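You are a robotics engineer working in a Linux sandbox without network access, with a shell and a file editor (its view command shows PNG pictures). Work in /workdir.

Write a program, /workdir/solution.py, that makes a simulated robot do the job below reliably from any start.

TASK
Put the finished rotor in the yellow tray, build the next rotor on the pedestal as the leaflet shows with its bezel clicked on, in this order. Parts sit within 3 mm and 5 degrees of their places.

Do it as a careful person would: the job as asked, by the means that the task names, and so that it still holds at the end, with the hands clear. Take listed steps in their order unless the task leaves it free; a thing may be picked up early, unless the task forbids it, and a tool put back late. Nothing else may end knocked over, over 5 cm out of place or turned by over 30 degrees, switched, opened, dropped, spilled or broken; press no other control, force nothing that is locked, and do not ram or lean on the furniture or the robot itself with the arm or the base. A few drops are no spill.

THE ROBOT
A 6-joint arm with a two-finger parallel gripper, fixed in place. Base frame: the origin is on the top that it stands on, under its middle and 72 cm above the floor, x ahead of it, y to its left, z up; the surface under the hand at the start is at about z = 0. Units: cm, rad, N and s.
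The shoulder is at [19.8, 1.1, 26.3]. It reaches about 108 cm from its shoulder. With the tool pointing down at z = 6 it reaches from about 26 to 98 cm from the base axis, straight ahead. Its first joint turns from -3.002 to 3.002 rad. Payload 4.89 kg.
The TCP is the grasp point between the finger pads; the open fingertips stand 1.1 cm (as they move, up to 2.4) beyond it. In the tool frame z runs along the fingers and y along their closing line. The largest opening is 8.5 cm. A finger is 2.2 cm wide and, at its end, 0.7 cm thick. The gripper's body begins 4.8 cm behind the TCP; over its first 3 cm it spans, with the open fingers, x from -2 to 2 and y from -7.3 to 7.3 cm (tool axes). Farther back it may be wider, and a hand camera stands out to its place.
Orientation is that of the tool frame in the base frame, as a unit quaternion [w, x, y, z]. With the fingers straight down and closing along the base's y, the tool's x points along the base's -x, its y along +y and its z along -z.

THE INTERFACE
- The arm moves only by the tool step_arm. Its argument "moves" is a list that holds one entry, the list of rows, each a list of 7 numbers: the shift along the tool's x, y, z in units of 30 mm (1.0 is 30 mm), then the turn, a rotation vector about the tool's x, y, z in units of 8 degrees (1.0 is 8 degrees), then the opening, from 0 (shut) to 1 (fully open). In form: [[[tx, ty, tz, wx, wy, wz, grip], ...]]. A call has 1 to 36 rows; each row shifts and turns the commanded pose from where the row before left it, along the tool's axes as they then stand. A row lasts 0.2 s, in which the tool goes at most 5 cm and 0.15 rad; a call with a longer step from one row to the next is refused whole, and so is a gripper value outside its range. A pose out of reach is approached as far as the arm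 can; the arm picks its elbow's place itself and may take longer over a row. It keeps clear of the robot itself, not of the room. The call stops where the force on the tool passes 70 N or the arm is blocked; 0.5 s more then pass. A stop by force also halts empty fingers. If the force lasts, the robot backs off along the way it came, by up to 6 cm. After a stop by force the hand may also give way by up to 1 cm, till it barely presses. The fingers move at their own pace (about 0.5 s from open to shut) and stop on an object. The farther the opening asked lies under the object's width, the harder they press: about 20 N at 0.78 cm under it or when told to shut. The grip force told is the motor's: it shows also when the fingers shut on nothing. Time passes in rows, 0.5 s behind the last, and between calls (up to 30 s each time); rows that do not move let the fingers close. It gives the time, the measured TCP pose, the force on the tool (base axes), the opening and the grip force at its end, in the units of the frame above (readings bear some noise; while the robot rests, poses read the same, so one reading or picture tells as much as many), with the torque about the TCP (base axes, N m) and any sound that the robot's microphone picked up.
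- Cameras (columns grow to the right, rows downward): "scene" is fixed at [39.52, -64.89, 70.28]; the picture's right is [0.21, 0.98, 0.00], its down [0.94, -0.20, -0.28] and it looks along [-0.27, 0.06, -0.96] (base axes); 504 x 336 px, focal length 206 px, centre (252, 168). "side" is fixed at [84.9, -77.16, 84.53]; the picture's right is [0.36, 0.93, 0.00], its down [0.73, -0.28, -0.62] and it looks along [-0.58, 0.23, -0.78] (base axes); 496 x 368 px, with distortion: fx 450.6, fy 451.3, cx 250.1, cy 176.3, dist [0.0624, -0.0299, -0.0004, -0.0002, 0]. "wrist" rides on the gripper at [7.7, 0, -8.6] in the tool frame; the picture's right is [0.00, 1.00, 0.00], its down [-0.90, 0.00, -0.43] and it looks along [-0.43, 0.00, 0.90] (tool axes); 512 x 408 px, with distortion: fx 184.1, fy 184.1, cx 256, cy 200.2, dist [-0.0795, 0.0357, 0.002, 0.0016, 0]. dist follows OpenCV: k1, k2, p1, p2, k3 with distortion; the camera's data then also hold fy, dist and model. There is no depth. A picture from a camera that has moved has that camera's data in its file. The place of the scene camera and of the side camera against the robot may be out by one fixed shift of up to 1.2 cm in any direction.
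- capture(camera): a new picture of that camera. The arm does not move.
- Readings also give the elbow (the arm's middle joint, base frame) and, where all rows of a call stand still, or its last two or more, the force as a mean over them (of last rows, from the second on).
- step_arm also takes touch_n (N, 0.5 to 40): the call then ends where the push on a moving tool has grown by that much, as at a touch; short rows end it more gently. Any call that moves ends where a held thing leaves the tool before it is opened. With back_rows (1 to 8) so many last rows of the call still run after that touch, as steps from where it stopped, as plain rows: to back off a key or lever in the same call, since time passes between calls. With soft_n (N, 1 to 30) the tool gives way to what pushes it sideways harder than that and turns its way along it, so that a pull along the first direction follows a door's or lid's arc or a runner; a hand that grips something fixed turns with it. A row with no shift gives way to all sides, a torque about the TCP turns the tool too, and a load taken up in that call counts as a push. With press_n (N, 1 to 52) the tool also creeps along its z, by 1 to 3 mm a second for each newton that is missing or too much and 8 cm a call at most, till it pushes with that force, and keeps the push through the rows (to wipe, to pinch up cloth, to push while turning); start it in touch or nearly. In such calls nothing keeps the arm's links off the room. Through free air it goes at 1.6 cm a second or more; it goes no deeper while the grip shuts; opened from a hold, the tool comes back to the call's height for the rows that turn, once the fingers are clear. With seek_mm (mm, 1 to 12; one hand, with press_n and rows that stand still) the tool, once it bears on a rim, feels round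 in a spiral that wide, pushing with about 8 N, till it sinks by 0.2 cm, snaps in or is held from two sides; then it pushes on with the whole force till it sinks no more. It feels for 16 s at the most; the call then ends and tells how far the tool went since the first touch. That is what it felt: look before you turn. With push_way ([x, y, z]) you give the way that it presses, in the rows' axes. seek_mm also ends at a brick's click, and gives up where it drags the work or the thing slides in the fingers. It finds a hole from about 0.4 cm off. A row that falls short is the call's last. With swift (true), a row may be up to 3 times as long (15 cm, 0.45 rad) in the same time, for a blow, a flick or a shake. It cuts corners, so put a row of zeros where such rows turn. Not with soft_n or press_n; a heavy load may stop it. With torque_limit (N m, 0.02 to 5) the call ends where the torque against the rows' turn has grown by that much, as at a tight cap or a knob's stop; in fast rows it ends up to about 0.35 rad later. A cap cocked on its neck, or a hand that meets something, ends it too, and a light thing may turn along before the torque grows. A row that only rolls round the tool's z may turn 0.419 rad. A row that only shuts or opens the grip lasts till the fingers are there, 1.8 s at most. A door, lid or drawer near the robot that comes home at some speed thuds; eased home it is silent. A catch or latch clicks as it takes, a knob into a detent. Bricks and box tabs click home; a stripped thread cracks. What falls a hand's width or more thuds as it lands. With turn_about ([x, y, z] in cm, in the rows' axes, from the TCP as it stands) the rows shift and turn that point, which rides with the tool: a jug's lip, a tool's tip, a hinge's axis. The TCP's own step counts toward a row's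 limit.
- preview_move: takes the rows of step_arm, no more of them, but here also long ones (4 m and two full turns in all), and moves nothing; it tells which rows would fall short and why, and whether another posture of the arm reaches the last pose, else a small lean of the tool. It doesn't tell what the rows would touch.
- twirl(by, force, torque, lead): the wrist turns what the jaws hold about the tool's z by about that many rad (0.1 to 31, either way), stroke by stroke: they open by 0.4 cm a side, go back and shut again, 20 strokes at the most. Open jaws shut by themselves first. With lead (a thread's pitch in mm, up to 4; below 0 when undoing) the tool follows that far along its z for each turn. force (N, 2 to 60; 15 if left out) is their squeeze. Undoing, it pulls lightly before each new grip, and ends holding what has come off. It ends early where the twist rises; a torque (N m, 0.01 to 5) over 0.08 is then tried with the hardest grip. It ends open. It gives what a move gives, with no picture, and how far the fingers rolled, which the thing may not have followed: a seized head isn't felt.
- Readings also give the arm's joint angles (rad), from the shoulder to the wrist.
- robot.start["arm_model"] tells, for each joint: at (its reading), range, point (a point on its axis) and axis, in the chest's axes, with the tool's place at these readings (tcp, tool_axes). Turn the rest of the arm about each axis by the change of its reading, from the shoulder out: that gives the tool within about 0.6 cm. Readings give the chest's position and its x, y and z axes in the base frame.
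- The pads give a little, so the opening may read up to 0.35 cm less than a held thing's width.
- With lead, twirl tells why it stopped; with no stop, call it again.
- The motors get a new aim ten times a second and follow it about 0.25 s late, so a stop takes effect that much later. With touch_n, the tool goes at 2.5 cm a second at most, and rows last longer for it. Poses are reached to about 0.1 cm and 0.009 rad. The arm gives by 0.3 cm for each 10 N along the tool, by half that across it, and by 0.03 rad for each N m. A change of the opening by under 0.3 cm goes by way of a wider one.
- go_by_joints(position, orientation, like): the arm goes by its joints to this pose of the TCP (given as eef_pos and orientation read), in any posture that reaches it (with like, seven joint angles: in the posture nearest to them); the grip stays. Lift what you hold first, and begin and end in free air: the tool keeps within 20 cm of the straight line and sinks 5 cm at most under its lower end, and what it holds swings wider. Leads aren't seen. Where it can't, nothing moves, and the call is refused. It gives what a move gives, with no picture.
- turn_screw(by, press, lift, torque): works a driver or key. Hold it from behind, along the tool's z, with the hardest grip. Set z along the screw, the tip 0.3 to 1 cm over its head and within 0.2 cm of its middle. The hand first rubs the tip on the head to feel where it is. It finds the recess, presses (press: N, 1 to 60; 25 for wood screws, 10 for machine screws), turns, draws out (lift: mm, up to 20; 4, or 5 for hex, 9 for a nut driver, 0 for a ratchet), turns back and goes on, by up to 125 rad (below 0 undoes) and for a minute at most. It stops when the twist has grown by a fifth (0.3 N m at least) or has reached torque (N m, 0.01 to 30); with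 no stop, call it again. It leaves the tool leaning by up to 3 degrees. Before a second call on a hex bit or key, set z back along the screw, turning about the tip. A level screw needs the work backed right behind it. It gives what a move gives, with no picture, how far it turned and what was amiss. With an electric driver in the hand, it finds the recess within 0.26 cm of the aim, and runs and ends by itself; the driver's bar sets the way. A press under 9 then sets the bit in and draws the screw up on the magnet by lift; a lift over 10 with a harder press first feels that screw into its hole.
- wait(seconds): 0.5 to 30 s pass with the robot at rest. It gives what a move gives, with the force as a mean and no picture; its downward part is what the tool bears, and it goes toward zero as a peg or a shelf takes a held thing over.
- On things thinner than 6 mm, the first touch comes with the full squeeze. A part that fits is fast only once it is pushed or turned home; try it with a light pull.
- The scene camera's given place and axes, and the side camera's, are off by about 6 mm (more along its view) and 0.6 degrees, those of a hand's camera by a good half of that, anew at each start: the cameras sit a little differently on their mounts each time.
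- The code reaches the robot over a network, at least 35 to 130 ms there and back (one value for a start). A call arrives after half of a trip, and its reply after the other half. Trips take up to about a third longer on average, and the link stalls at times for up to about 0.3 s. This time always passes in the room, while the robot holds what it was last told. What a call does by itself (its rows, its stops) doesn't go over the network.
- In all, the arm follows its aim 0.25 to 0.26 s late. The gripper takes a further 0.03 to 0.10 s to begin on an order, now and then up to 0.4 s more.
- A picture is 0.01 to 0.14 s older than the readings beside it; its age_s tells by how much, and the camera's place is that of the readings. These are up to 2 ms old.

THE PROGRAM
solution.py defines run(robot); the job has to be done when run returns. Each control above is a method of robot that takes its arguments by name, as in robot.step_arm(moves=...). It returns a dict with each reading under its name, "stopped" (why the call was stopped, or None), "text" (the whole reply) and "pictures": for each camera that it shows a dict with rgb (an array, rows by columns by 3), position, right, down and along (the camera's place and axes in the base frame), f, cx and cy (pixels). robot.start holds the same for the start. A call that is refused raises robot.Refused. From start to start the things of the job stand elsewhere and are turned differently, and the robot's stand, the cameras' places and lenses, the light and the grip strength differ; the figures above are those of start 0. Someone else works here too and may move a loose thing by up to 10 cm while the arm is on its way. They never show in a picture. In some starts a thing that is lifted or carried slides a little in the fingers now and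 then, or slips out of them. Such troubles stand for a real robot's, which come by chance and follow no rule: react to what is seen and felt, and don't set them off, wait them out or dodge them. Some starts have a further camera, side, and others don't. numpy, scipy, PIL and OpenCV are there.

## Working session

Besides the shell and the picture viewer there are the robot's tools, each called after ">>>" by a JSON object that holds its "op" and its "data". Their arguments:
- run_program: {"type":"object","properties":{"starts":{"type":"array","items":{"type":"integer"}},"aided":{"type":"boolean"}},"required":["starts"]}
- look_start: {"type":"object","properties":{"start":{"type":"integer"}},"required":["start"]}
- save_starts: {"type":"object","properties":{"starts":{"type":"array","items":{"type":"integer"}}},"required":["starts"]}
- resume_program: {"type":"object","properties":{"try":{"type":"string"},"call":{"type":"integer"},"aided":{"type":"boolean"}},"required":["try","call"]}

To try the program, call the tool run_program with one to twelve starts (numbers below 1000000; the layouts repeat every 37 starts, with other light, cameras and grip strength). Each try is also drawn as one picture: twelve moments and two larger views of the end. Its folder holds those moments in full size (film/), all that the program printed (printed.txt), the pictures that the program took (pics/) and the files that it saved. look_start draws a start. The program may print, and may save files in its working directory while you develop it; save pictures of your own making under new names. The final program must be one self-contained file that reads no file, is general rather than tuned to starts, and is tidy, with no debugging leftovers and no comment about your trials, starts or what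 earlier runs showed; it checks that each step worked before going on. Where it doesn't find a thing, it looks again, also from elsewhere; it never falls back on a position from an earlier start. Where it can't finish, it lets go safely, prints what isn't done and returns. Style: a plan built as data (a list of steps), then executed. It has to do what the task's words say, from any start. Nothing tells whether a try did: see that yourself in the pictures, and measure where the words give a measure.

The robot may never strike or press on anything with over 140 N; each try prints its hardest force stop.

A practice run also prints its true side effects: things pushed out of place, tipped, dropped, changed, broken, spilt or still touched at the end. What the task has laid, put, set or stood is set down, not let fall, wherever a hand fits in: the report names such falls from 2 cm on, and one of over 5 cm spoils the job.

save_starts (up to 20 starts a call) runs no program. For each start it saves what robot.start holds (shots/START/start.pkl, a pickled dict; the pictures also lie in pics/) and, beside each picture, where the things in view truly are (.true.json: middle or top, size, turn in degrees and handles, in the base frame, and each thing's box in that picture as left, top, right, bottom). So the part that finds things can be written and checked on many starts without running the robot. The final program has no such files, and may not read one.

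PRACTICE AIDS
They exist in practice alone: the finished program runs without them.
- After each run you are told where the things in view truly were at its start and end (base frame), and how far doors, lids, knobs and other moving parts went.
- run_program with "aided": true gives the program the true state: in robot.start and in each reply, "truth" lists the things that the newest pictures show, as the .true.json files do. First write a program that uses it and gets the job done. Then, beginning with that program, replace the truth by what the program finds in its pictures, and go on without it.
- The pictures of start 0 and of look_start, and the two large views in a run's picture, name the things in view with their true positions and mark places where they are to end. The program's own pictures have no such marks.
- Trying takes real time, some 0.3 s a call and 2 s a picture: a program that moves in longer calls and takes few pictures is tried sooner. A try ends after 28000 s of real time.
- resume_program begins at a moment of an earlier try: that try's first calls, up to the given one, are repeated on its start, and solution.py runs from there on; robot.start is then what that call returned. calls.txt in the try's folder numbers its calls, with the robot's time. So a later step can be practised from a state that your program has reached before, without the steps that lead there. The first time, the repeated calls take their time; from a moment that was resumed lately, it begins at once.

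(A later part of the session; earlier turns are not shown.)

```bash
cd /workdir && ls && wc -l src/*.py && cat mk.sh ed.py lg.sh && cat src/a_*.py src/b_*.py
```

```text
base.py
bench.py
cal0.py
dv.py
ed.py
ex1.py
ex10.py
ex11.py
ex2.py
ex3.py
ex4.py
ex5.py
ex6.py
ex7.py
ex8.py
ex9.py
inhand.py
kin.py
lg.sh
lm.py
meas.py
mk.sh
mont.py
pics
runs
shots
solution.py
src
start0
summ.py
t1.py
t10.py
t11.py
t12.py
t13.py
t14.py
t15.py
t16.py
t17.py
t18.py
t19.py
t2.py
t20.py
t21.py
t22.py
t23.py
t24.py
t25.py
t26.py
t27.py
t28.py
t29.py
t3.py
t30.py
t31.py
t4.py
t5.py
t6.py
t7.py
t8.py
t9.py
tab.py
tmp
tri.py
  256 src/a_geometry.py
   46 src/b_shapes.py
  328 src/c_vision.py
   30 src/collect.py
  178 src/d_arm.py
   83 src/dev.py
  107 src/e_cell.py
  178 src/f_find.py
   83 src/g_grasp.py
  298 src/h_job.py
 1587 total
#!/bin/bash
cd /workdir
if [ "$1" = final ]; then cat src/[a-h]_*.py > solution.py; else cat src/[a-h]_*.py src/dev.py > solution.py; fi
python3 -c "import ast;ast.parse(open('solution.py').read())" && wc -l solution.py
def sub(f, old, new, count=1):
    s=open(f).read(); assert s.count(old)>=1, (f, old); open(f,'w').write(s.replace(old,new,count))
def cut(f, start, end, new):
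    s=open(f).read(); i=s.index(start); j=len(s) if end is None else s.index(end,i); open(f,'w').write(s[:i]+new+s[j:])
A,B,C,D,E_,F,G,H,DEV=[f'/workdir/src/{n}.py' for n in 'a_geometry b_shapes c_vision d_arm e_cell f_find g_grasp h_job dev'.split()]
#!/bin/bash
# lg.sh run from to
awk -F'[][]' -v a=$2 -v b=$3 '$2+0>=a && $2+0<=b' runs/$1/dev.txt | grep -v "rec4 0.0\|rec4 0.1[0-4]\|rec4 -0\|as much as\|load C\|inserted" | sed -E 's/ +/ /g; s/ dyaw.*//; s/inhand \[[^]]*\]//' | cut -c1-120 | uniq -c | sed -E 's/^ +1 //; s/^ +//'
"""Put the finished rotor in the yellow tray and build the next one on the pedestal.

Every thing is described by a few solids. The same solids give the edges that are sought in
the wrist camera's pictures, tell what hides what, and are the obstacles for grasps and
paths. Lengths are in cm, angles in rad unless said otherwise; a pose is a 4 x 4 matrix.
"""
from collections import namedtuple
from contextlib import suppress
from copy import copy
from functools import lru_cache
from itertools import islice, product

import cv2
import numpy as np
from scipy.spatial.transform import Rotation


class Trouble(Exception):
    """An attempt did not work."""


class NotFound(Exception):
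    """A thing could not be found from anywhere."""


# ------------------------------------------------------------------------------ geometry

DEG = np.pi / 180
UP = np.array([0.0, 0.0, 1.0])
norm = np.linalg.norm


def pose(position=(0, 0, 0), axes=np.eye(3)):
    T = np.eye(4)
    T[:3, :3], T[:3, 3] = axes, position
    return T


def shift(x=0.0, y=0.0, z=0.0):
    return pose((x, y, z))


def turn(x=0.0, y=0.0, z=0.0):
    return pose(axes=cv2.Rodrigues(np.array([x, y, z], float))[0])


def inverse(T):
    return pose(-T[:3, 3] @ T[:3, :3], T[:3, :3].T)


def apply(T, points):
    return np.asarray(points, float) @ T[:3, :3].T + T[:3, 3]


def turn_between(A, B):
    """The rotation vector that takes pose A to pose B, in A's axes."""
    return Rotation.from_matrix(A[:3, :3].T @ B[:3, :3]).as_rotvec()


def yaw_of(T):
    return np.arctan2(T[1, 0], T[0, 0])


def tilt_of(T):
    return np.arccos(np.clip(T[2, 2], -1, 1))


def wrap(angle, period=2 * np.pi):
    return (angle + period / 2) % period - period / 2


def polar(radius, angle):
    return np.array([radius * np.cos(angle), radius * np.sin(angle), 0 * angle]).T


def grid(xs, ys, zs=(0.0,)):
    return np.stack(np.meshgrid(xs, ys, zs, indexing="ij"), -1).reshape(-1, 3).astype(float)


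def span(half, step):
    return np.arange(-round(half / step), round(half / step) + 1) * step


def signed_distance(beyond):
    """The distance to a solid, from how far a point lies beyond its faces along each axis."""
    return norm(np.maximum(beyond, 0), axis=1) + np.minimum(beyond.max(axis=1), 0)


SKIN = 0.04  # a sight line may graze a solid this deep


class Tube:
    """A cylinder along z, hollow if it has a bore. Only its top's edges show if `top_only`."""
    plain = False

    def __init__(self, radius, low, high, bore=0.0, at=(0, 0, 0), top_only=False):
        self.radius, self.low, self.high, self.bore = radius, low, high, bore
        self.at, self.top_only = np.array(at, float), top_only

    def placed(self, T):
        return Tube(self.radius, self.low, self.high, self.bore, apply(T, self.at), self.top_only)

    def corners(self):
        ring = self.at + polar(self.radius, np.arange(24) * 15 * DEG)
        return np.vstack([ring + self.low * UP, ring + self.high * UP])

    def distance(self, points):
        p = points - self.at
        r = np.hypot(p[:, 0], p[:, 1])
        radial = np.maximum(r - self.radius, self.bore - r if self.bore else -np.inf)
        return signed_distance(np.c_[radial, np.maximum(self.low - p[:, 2], p[:, 2] - self.high)])

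    def hides(self, points, eye):
        p, d = points - self.at, eye - points + 1e-9
        ends = (np.array([[self.low + SKIN], [self.high - SKIN]]) - p[:, 2]) / d[:, 2]
        first, last = np.clip(np.sort(ends, axis=0), 0, 1)
        p, d = p[:, :2], d[:, :2]
        nearest = np.clip(-(p * d).sum(1) / (d * d).sum(1), first, last)
        r = norm(p + np.stack([first, last, nearest])[..., None] * d, axis=2)
        return (first < last) & (r[2] < self.radius - SKIN) & (r.max(0) > self.bore + SKIN)

    def edges(self, eye, spacing):
        """Points on the rims and on the two outlines of the wall, each with its tangent."""
        found = []
        for r, z in product((self.radius, self.bore), (self.high, self.low)):
            if r and (z == self.high or not self.top_only):
                a = np.linspace(0, 2 * np.pi, max(10, int(6.3 * r / spacing)), endpoint=False)
                found.append(np.c_[polar(r, a) + z * UP, polar(1, a + np.pi / 2)])
        x, y, _ = eye - self.at
        count = int((self.high - self.low) / spacing)
        if np.hypot(x, y) > 1.2 * self.radius and count and not self.top_only:
            zs = np.linspace(self.low, self.high, count + 2)[1:-1, None]
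            for side in (-1, 1):
                a = np.arctan2(y, x) + side * np.arccos(self.radius / np.hypot(x, y))
                found.append(np.c_[polar(self.radius, a) + zs * UP, np.tile(UP, (count, 1))])
        return np.vstack(found) + np.r_[self.at, 0, 0, 0]


class Box:
    """A block; its faces show no detail if it is `plain`."""

    def __init__(self, low, high, frame=np.eye(4), plain=False):
        self.low, self.high, self.frame = np.minimum(low, high), np.maximum(low, high), frame
        self.inward, self.plain = inverse(frame), plain

    def placed(self, T):
        return Box(self.low, self.high, T @ self.frame, self.plain)

    def corners(self):
        return apply(self.frame, grid(*np.c_[self.low, self.high]))

    def distance(self, points):
        p = apply(self.inward, points)
        return signed_distance(np.maximum(self.low - p, p - self.high))

    def hides(self, points, eye):
        p = apply(self.inward, points)
        ends = (np.array([[self.low + SKIN], [self.high - SKIN]]) - p) / (
            apply(self.inward, eye) - p + 1e-9)
        return np.maximum(ends.min(0).max(1), 0) < np.minimum(ends.max(0).min(1), 1)

    def edges(self, eye, spacing):
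        found = []
        for axis in range(3):
            count = int((self.high[axis] - self.low[axis]) / spacing)
            ranges = list(np.c_[self.low, self.high])
            ranges[axis] = np.linspace(*ranges[axis], count + 2)[1:-1]
            points = apply(self.frame, grid(*ranges))
            found.append(np.c_[points, np.tile(self.frame[:3, axis], (len(points), 1))])
        return np.vstack(found)


class Shape:
    """Solids that make up a thing. `filler` takes up room but shows no edges worth seeking."""

    def __init__(self, solids, filler=(), period=0.0, rests=(90,)):
        self.shown, self.filler = list(solids), list(filler)
        self.solids = self.shown + self.filler
        self.period = period  # it looks the same after this turn about z; 0 if it is round
        self.rests = rests  # the tilts, in degrees, at which it lies when it has tipped over
        self.corners = np.vstack([solid.corners() for solid in self.solids])
        self.centre = (self.corners.min(0) + self.corners.max(0)) / 2
        self.size = norm(self.corners - self.centre, axis=1).max()
        self.small = self.size < 3

    def turned(self):
        """What of it looks the same at any turn about z."""
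        kept = [solid for solid in self.shown if isinstance(solid, Tube) and not solid.at[:2].any()]
        return Shape(kept, self.filler)

    def distance(self, points):
        return np.min([solid.distance(points) for solid in self.solids], axis=0)

    def hides(self, points, eye):
        return np.any([solid.hides(points, eye) for solid in self.solids], axis=0)

    def edges(self, eye, spacing):
        found = np.vstack([solid.edges(eye, spacing) for solid in self.shown])
        return found[~self.hides(found[:, :3], eye)]

    def tipped(self, tilts, step):
        """Its poses on z = 0 with its middle over the origin, at these tilts in degrees."""
        found = []
        for tilt in np.array(tilts) * DEG:
            T = turn(y=tilt) @ shift(*-self.centre)
            T = shift(z=-apply(T, self.corners)[:, 2].min()) @ T
            count = max(1, round(2 * np.pi * np.sin(tilt) / step))
            found += [turn(z=2 * np.pi * k / count) @ T for k in range(count)]
        return found


class Thing:
    def __init__(self, shape, T):
        self.shape, self.T = shape, T

    @property
    def middle(self):
        return apply(self.T, self.shape.centre)

    def distance(self, points, within=8.0):
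        """Each point's distance from the thing, cut off at `within`."""
        found = np.full(len(points), within)
        near = norm(points - self.middle, axis=1) < self.shape.size + within
        if near.any():
            local = apply(inverse(self.T), points[near])
            found[near] = np.minimum(self.shape.distance(local), within)
        return found

    def clashes(self, other):
        """Whether the two would have to share some room."""
        points = np.random.default_rng(0).uniform(
            self.shape.corners.min(0), self.shape.corners.max(0), (2000, 3))
        inside = points[self.shape.distance(points) < 0]
        return np.mean(other.distance(apply(self.T, inside), 0.1) < 0) > 0.15

    def near_line(self, a, b, margin):
        """Whether the thing may come within this margin of the line from a to b."""
        way, middle = b - a, self.middle
        nearest = a + way * np.clip((middle - a) @ way / (way @ way), 0, 1)
        return norm(nearest - middle) < self.shape.size + margin

    def hides(self, points, eye):
        inward = inverse(self.T)
        return self.shape.hides(apply(inward, points), apply(inward, eye))


def around(solid, count, first=0.0):
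    return [solid.placed(turn(z=first + 2 * np.pi * k / count)) for k in range(count)]


def assembly(*members, period=0.0):
    """One shape from (shape, pose) pairs."""
    return Shape([solid.placed(T) for shape, T in members for solid in shape.shown],
                 [solid.placed(T) for shape, T in members for solid in shape.filler], period)


# -------------------------------------------------------------------------------- things
# The bench frame has its origin under the pedestal's middle, x toward the leaflet and z up.

THIRD = 120 * DEG
STUD_CIRCLE = 2.87

SLEEVE = Shape([Tube(5.0, 0, 4.2, bore=4.7)])
CARRIER = Shape(
    [Tube(5.0, 3.55, 4.05, 4.2), Tube(4.65, 0.3, 0.42), Tube(1.53, 0.4, 4.82, 1.0, top_only=True)]
    + around(Tube(0.8, 0.4, 2.98, 0.45, (STUD_CIRCLE, 0, 0), top_only=True), 3),
    [Tube(4.65, 0.35, 3.7, bore=4.13), Tube(4.4, 0, 0.3)], THIRD, (84, 168))
STUD = Shape([Tube(0.4, 0.08, 1.6), Tube(0.68, 1.62, 2.95)], [Tube(0.3, 0, 3.0)], rests=(90, 180))
HUB = Shape([Tube(0.9, 0.15, 2.0), Tube(1.67, 2.0, 3.88), Tube(0.45, 4.0, 4.3, top_only=True)],
            [Tube(0.75, 0, 2.0), Tube(1.4, 2.0, 4.0)], rests=(68.5, 90, 162))
BEZEL = Shape([Tube(5.35, 0, 0.86, bore=5.1), Tube(5.23, 0.8, 1.0, bore=4.59)]
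              + around(Box((4.85, -0.77, 0.9), (5.15, 0.77, 2.63)), 3), period=THIRD, rests=(180,))

SLEEVE_SEAT = shift(z=5.6)
CARRIER_SEAT = shift(z=6.3)
BEZEL_SEAT = turn(z=-90 * DEG) @ shift(z=9.65)
# These are given in the carrier's frame.
STUD_SEATS = [turn(z=k * THIRD) @ shift(STUD_CIRCLE, 0, 1.3) for k in range(3)]
HUB_SEAT = shift(z=2.8)

ROTOR = assembly(*[(shape, inverse(SLEEVE_SEAT) @ seat) for shape, seat in zip(
    (SLEEVE, CARRIER, BEZEL, HUB, STUD, STUD, STUD),
    (SLEEVE_SEAT, CARRIER_SEAT, BEZEL_SEAT, *CARRIER_SEAT @ [HUB_SEAT, *STUD_SEATS]))],
    period=THIRD)
PEDESTAL = Shape(
    [Box((-6, -6, 0), (6, 6, 1.25), plain=True), Tube(5.2, 4.8, 5.6), Tube(4.68, 5.6, 6.3)]
    + around(Tube(0.5, 1.2, 1.36, 0.25, (5.115, 5.115, 0), top_only=True), 4)
    + around(Tube(0.5, 6.2, 6.32, 0.25, (2.51, 2.51, 0), top_only=True), 4),
    [Tube(3.4, 1.2, 4.8)], 90 * DEG)
TRAY = Shape(around(Box((7.55, -7.6, 0), (7.95, 7.6, 2)), 4),
             [Box((-6.9, -6.9, 0), (6.9, 6.9, 0.4), plain=True)]
             + around(Tube(1.0, 0, 0.5, at=(6.7, 6.7, 0)), 4), 90 * DEG)
RACK = Shape(
    [Box((-2, -8.9, 0), (2, 8.9, 2.5), plain=True), Box((-2, -10.4, 0), (2, 10.4, 0.3), plain=True)]
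    + [Tube(radius, 2, 2.5, at=(0, y, 0), top_only=True)
       for radius, y in ((1.05, -6.85), (0.5, -2.25), (0.5, 2.3), (0.5, 6.9))],
    around(Tube(0.7, 0, 0.4, at=(0, 9.6, 0)), 2), 2 * np.pi)
LEAN = turn(y=27 * DEG)
LEAFLET = Shape([Box((0, -21, 0), (0.3, 21, 29.7), LEAN)], period=2 * np.pi)
TABLE = Thing(Shape([Box((-200, -200, -50), (200, 200, 0))]), pose())
```

```bash
cd /workdir && cat src/c_*.py
```

```text
# -------------------------------------------------------------------------------- vision

CAMERA = shift(7.7, 0, -8.6) @ turn(y=-25.47 * DEG) @ turn(z=90 * DEG)  # in the tool frame
# A slack tells how far each of a pose's six numbers (shifts, then turns) is expected to be off.
MOUNT_SLACK = np.array([0.5, 0.5, 0.5, 0.01, 0.01, 0.01])
LEVEL = np.array([1, 1, 0, 0, 0, 0.1])
UPRIGHT = np.array([1, 1, 1, 0, 0, 0.1])
LOOSE = np.array([1, 1, 1, 0.2, 0.2, 0.1])
NOWHERE = np.zeros((1, 3))
SURE, LIKELY, POSSIBLE, FAINT = 0.7, 0.42, 0.24, 0.15  # likenesses


def nudged(T, x):
    """Pose T after a small shift x[:3] and turn x[3:] in its own axes."""
    return T @ shift(*x[:3]) @ turn(*x[3:])


def sample(image, pixels):
    """The image at these (column, row) places; zero outside it."""
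    flat = pixels.reshape(-1, pixels.shape[-2], 2).astype(np.float32)
    values = cv2.remap(image, flat, None, cv2.INTER_LINEAR)
    return values.reshape(pixels.shape[:-1] + image.shape[2:])


Edges = namedtuple("Edges", "slopes grain crests")


class Image:
    """An undistorted picture."""

    def __init__(self, picture):
        self.focal = np.array([picture["f"], picture.get("fy", picture["f"])])
        self.centre = np.array([picture["cx"], picture["cy"]])
        K = np.vstack([np.c_[np.diag(self.focal), self.centre], UP])
        rgb = np.ascontiguousarray(picture["rgb"])
        maps = cv2.initUndistortRectifyMap(K, np.array(picture.get("dist", [0] * 5), float), None,
                                           K, rgb.shape[1::-1], cv2.CV_32FC1)
        self.rgb = cv2.remap(rgb, *maps, cv2.INTER_CUBIC, borderMode=cv2.BORDER_REPLICATE)

    @lru_cache(maxsize=12)
    def edges(self):
        """Per pixel the products of the slopes, and on crests the doubled direction and strength."""
        light = cv2.GaussianBlur(np.log(self.rgb.astype(np.float32) + 25), (0, 0), 0.6)
        gx, gy = cv2.Scharr(light, -1, 1, 0) / 32, cv2.Scharr(light, -1, 0, 1) / 32
        xx, xy, yy = ((a * b) @ np.full(3, 1 / 3, np.float32) for a, b in ((gx, gx), (gx, gy), (gy, gy)))
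        energy = xx + yy + 1e-9
        grain = 4 * float(np.median(energy)) + 0.015 ** 2
        crest = np.maximum(np.sqrt(energy) - cv2.GaussianBlur(np.sqrt(energy), (0, 0), 2.2), 0)
        crest /= crest + 0.5 * grain ** 0.5
        return Edges(np.dstack([xx, xy, yy]), grain, np.dstack(
            [crest * (xx - yy) / energy, crest * 2 * xy / energy, np.ones_like(crest), crest]))


class View:
    """A picture with its camera.

    `given` is the camera's pose, and `mount` its error; all wrist views share one such array.
    `hand` is what of the gripper and its load is in the way.
    """

    def __init__(self, picture, given, mount=np.zeros(6), hand=()):
        self.given, self.mount, self.hand = given, mount, list(hand)
        self.image = Image(picture)
        self.rgb, self.focal, self.centre = self.image.rgb, self.image.focal, self.image.centre
        self.kept = np.ones(self.rgb.shape[:2], np.uint8)

    @property
    def T(self):
        return nudged(self.given, self.mount)

    def pixels(self, local):
        return local[..., :2] / np.maximum(local[..., 2:], 0.5) * self.focal + self.centre

    def project(self, points):
        return self.pixels(apply(inverse(self.T), points))

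    def ground(self, pixels, height):
        """Where the sight lines through these pixels come down to this height."""
        rays = np.c_[(pixels - self.centre) / self.focal, np.ones(len(pixels))] @ self.T[:3, :3].T
        return self.T[:3, 3] + rays * (height - self.T[2, 3]) / np.minimum(rays[:, 2:], -0.05)

    def outline(self, shape, T, gap, others=()):
        """The thing's edge points that show, about `gap` pixels apart, with their normals."""
        eye = self.T[:3, 3]
        spacing = gap * norm(apply(T, shape.centre) - eye) / self.focal[0]
        edges = shape.edges(apply(inverse(T), eye), spacing)
        for other in others:
            if other.near_line(apply(T, shape.centre), eye, shape.size):
                edges = edges[~other.hides(apply(T, edges[:, :3]), eye)]
        ends = self.project(apply(T, [edges[:, :3], edges[:, :3] + 0.01 * edges[:, 3:]]))
        along = ends[1] - ends[0]
        return edges[:, :3], along[:, ::-1] * (1, -1) / (norm(along, axis=1, keepdims=True) + 1e-9)

    def free(self, claimed):
        """Per pixel, whether it shows neither the hand nor a detail of the claimed things."""
        free = np.ones(self.rgb.shape[:2], np.uint8)
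        for thing in [*self.hand, *claimed]:
            for solid in thing.shape.solids:
                points = apply(thing.T, solid.edges(None, 0.2)[:, :3] if solid.plain
                               else solid.corners())
                pixels = self.project(points).round().astype(np.int32)
                if solid.plain:
                    for pixel in pixels[~thing.hides(points, self.T[:3, 3])]:
                        cv2.circle(free, tuple(pixel), 1, 0, -1)
                else:
                    cv2.fillConvexPoly(free, cv2.convexHull(pixels), 0)
        return cv2.erode(free, np.ones((5, 5), np.uint8)) * self.kept

    def without(self, things):
        """This view with the edges of known things rubbed out."""
        view = copy(self)
        view.kept = self.kept.copy()
        for thing in things:
            if apply(inverse(self.T), thing.middle)[2] > 0:
                points = self.outline(thing.shape, thing.T, 1.0, [t for t in things if t is not thing])[0]
                for pixel in self.project(apply(thing.T, points)).round().astype(np.int32):
                    cv2.circle(view.kept, tuple(pixel), 2, 0, -1)
        return view

    def directions(self, blur=0.0, claimed=()):
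        """Per pixel the edge's doubled direction, whether the pixel is free, and its edginess."""
        crests = self.image.edges().crests
        field = cv2.bitwise_and(crests, crests, mask=self.free(claimed))
        return cv2.GaussianBlur(field, (0, 0), blur) if blur else field


def agreement(field, pixels, normals):
    """How well edges at these pixels run along the picture's, and how many could be seen."""
    values = sample(field, pixels)
    x, y = normals.T
    return (values[..., 0] * (x * x - y * y) + values[..., 1] * 2 * x * y).mean(-1), \
        values[..., 2].mean(-1)


def scan(shape, views, attitudes, places, blur=0.0, claimed=(), others=(), tile=6.0):
    """The score, 0 to 1, of the shape at each attitude (rows) shifted to each place (columns)."""
    tiles = np.unique((places - places.min(0)) // tile, axis=0, return_inverse=True)[1].ravel()
    agreed, seen = np.zeros((2, len(attitudes), len(places)))
    for view in views:
        field, inward = view.directions(blur, claimed), inverse(view.T)
        for members in (np.flatnonzero(tiles == k) for k in range(tiles.max() + 1)):
            middle = places[members].mean(0)
            offsets = ((places[members] - middle) @ inward[:3, :3].T)[:, None].astype(np.float32)
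            for row, attitude in enumerate(attitudes):
                T = shift(*middle) @ attitude
                local = apply(inward @ T, shape.centre)
                if norm(local[:2]) > 1.8 * local[2] + shape.size:
                    continue
                points, normals = view.outline(shape, T, 1.5 + 0.5 * shape.size, others)
                if len(points):
                    pixels = view.pixels(apply(inward @ T, points).astype(np.float32) + offsets)
                    weight = min(1.0, 30 / norm(local)) ** 2
                    score, share = agreement(field, pixels, normals)
                    agreed[row, members] += weight * score
                    seen[row, members] += weight * share
    return agreed / (seen + 0.6)


def oddness(views, places, blur, claimed):
    """How much there is at each place that is neither bare bench, a straight line nor claimed."""
    odd, seen = np.zeros((2, len(places)))
    for view in views:
        field = view.directions(blur, claimed)
        share, curved = field[..., 2], field[..., 3] - norm(field[..., :2], axis=2)
        field = np.dstack([curved - np.median(curved[share > 0.9]) * share, share])
        values = sample(field, view.project(places)[None])[0]
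        values *= np.minimum(1, 30 / norm(places - view.T[:3, 3], axis=1))[:, None] ** 2
        odd, seen = odd + values[:, 0], seen + values[:, 1]
    return odd / (seen + 0.6)


def peaks(values, places, count, apart):
    """The places with the highest values, best first."""
    values, found = values.copy(), []
    for _ in range(count):
        found.append(places[values.argmax()])
        values[norm(places - found[-1], axis=1) < apart] = -np.inf
    return found


def best_pose(shape, views, attitudes, places, **options):
    scores = scan(shape, views, attitudes, places, **options)
    row, column = np.unravel_index(scores.argmax(), scores.shape)
    return shift(*places[column]) @ attitudes[row]


def score(shape, views, T, others=()):
    return scan(shape, views, [T], NOWHERE, others=others)[0, 0]


def match_edges(view, shape, T, reach, others):
    """Edge points of the shape, their normals, the picture's edge near each, and its weight."""
    points, normals = view.outline(shape, T, 2.0, [*view.hand, *others])
    if not len(points):
        return points, normals, normals, np.zeros(0)
    edges, pixels = view.image.edges(), view.project(apply(T, points))
    steps = span(2 * reach + 0.5, 0.25)
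    xx, xy, yy = np.moveaxis(
        sample(edges.slopes, pixels[:, None] + steps[:, None] * normals[:, None]), 2, 0)
    x, y = normals.T[..., None]
    across = np.maximum(xx * x * x + 2 * xy * x * y + yy * y * y, 0)
    sure = np.maximum(2 * across - xx - yy, 0) / (xx + yy + edges.grain)
    peak = (across >= np.roll(across, 1, 1)) & (across > np.roll(across, -1, 1))
    peak[:, [0, -1]] = False
    merit = peak * sure * np.exp(-0.5 * (steps / reach) ** 2)
    rows, best = np.arange(len(points)), merit.argmax(1)
    near = np.clip(best[:, None] + np.arange(-4, 5), 0, len(steps) - 1)
    mass = np.maximum(across[rows[:, None], near] - 0.6 * across[rows, best, None], 0) + 1e-12
    offset = (mass * steps[near]).sum(1) / mass.sum(1)
    return points, normals, pixels + offset[:, None] * normals, merit[rows, best]


def solve(misfit, count):
    """Numbers of about unit size that make the misfit, in pixels, small; outliers count little."""
    x = np.zeros(count)
    for _ in range(2):
        errors = misfit(x)
        slopes = np.array([misfit(x + 1e-3 * unit) - errors for unit in np.eye(count)]) / 1e-3
        weights = np.ones(len(errors))
        for scale in (3, 1.5, 0.8, 0.5, 0.5, 0.5, 0.5, 0.5):
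            weighted = slopes * weights
            step = np.linalg.solve(weighted @ slopes.T + np.eye(count), -weighted @ errors - x)
            weights = 1 / np.hypot(1, (errors + step @ slopes) / scale)
        x = x + step
    return x


def adjust(views, matches, T, slack, pivot, mount_slack=None):
    """The pose that best explains the matched edges; also trims the camera's mount if asked.

    The slack holds for the axes of the frame `pivot`.
    """
    mount = views[0].mount

    def moved(x):
        return nudged(pivot, x[:6] * slack) @ inverse(pivot) @ T

    def misfit(x):
        camera, errors = mount if mount_slack is None else mount + x[6:] * mount_slack, []
        for view, (points, normals, pixels, weights) in zip(views, matches):
            seen = view.pixels(apply(inverse(nudged(view.given, camera)) @ moved(x), points))
            errors.append(((seen - pixels) * normals).sum(1) * np.sqrt(weights))
        return np.concatenate(errors)

    x = solve(misfit, 6 if mount_slack is None else 12)
    if mount_slack is not None:
        mount += x[6:] * mount_slack
    return moved(x)


def fit(shape, views, T, slack, others=(), reaches=(2.0, 1.3, 0.9, 0.7), pivot=None, mount_slack=None):
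    """Refine a pose that is right to within a few pixels."""
    pivot = shift(*apply(T, shape.centre)) if pivot is None else pivot
    for reach in reaches:
        matches = [match_edges(view, shape, T, reach, others) for view in views]
        T = adjust(views, matches, T, slack, pivot, mount_slack)
    return T


def trim_mount(shape, views, T, slack):
    """Find the camera's error of place from views of one thing, however far each is off."""
    shifts = grid(span(14, 1), span(14, 1))[:, None, :2]
    matches = []
    for view in views:
        points, normals = view.outline(shape, T, 3.0, view.hand)
        pixels = view.project(apply(T, points)) + shifts
        best = agreement(view.directions(0.7), pixels, normals)[0].argmax()
        matches.append((points, normals, pixels[best], np.ones(len(points))))
    return adjust(views, matches, T, slack, T, MOUNT_SLACK)


def spun(shape, views, T, slack, others):
    """Settle the turn about the axis of a thing whose round body has been found."""
    if shape.period:
        spins = [T @ turn(z=angle) for angle in np.arange(0, shape.period, 4 * DEG)]
        T = best_pose(shape, views, spins, NOWHERE, blur=0.7, others=others)
    return fit(shape, views, T, slack, others, reaches=(1.3, 0.9, 0.7))


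def likeness(shape, views, T, others):
    """About 1 if the shape is really there; edges all round it count, not a few strong ones."""
    marks = np.zeros((len(views), 6))
    for row, view in enumerate(views):
        points, normals = view.outline(shape, T, 1.0, others)
        field, pixels = view.directions(), view.project(apply(T, points))
        x, y = (pixels - view.project(apply(T, shape.centre))).T
        sectors = (np.arctan2(y, x) // (60 * DEG)).astype(int) % 6
        for sector in np.unique(sectors):
            members = sectors == sector
            agreed, seen = agreement(field, pixels[members], normals[members])
            marks[row, sector] = agreed / (seen + 2 / members.sum())
    return np.sort(marks, axis=None)[:int(0.6 * marks.size)].mean() / (0.2 if shape.small else 0.42)


def can_lie(thing, others):
    """Whether the thing rests on something without running into anything."""
    corners = apply(thing.T, thing.shape.corners)
    supports = [other for other in [TABLE, *others] if other.shape is not LEAFLET]
    return (corners[:, 2].min() > -0.25 and not any(thing.clashes(other) for other in others)
            and any(other.distance(corners).min() < 0.5 for other in supports))


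def recognise(shape, views, near, radius, heights, others):
    """The best likeness and pose of the shape, with its lowest point at one of these heights."""
    body, step, found = shape.turned(), 0.2 + 0.04 * shape.size, [(0, None)]
    others = [other for other in others if other.distance(near[None], 25.0)[0] < 25]
    views = [view.without(others) for view in views]
    fine = 15 if shape.small else 8
    for attitudes, levels, count, slack in (
            ([pose()], heights[:1], 1, LEVEL),
            (shape.tipped(shape.rests, fine * DEG), heights[:1], 3, LEVEL),
            ([pose()], heights, 1, UPRIGHT),
            (shape.tipped(range(fine, 46, fine), fine * DEG), heights, 4, LOOSE),
            (shape.tipped(range(60, 181, 15), 17 * DEG), heights, 6, LOOSE)):
        places = near * (1, 1, 0) + grid(span(radius, step), span(radius, step), levels)
        scores = scan(body, views, attitudes, places, 1.0, others=others, tile=2 * radius + 9)
        finer = grid(span(0.4, 0.1), span(0.4, 0.1), span(0.3 * slack[2], 0.15))
        for row in np.argsort(-scores.max(1))[:count]:
            T = best_pose(body, views, [attitudes[row]], places[scores[row].argmax()] + finer,
                          blur=0.5, others=others)
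            T = spun(shape, views, fit(body, views, T, slack, others), slack, others)
            if can_lie(Thing(shape, T), others):
                found.append((likeness(shape, views, T, others) * (0.85 if slack is LOOSE else 1), T))
        if max(merit for merit, _ in found) > SURE:
            break
    return max(found, key=lambda option: option[0])
```

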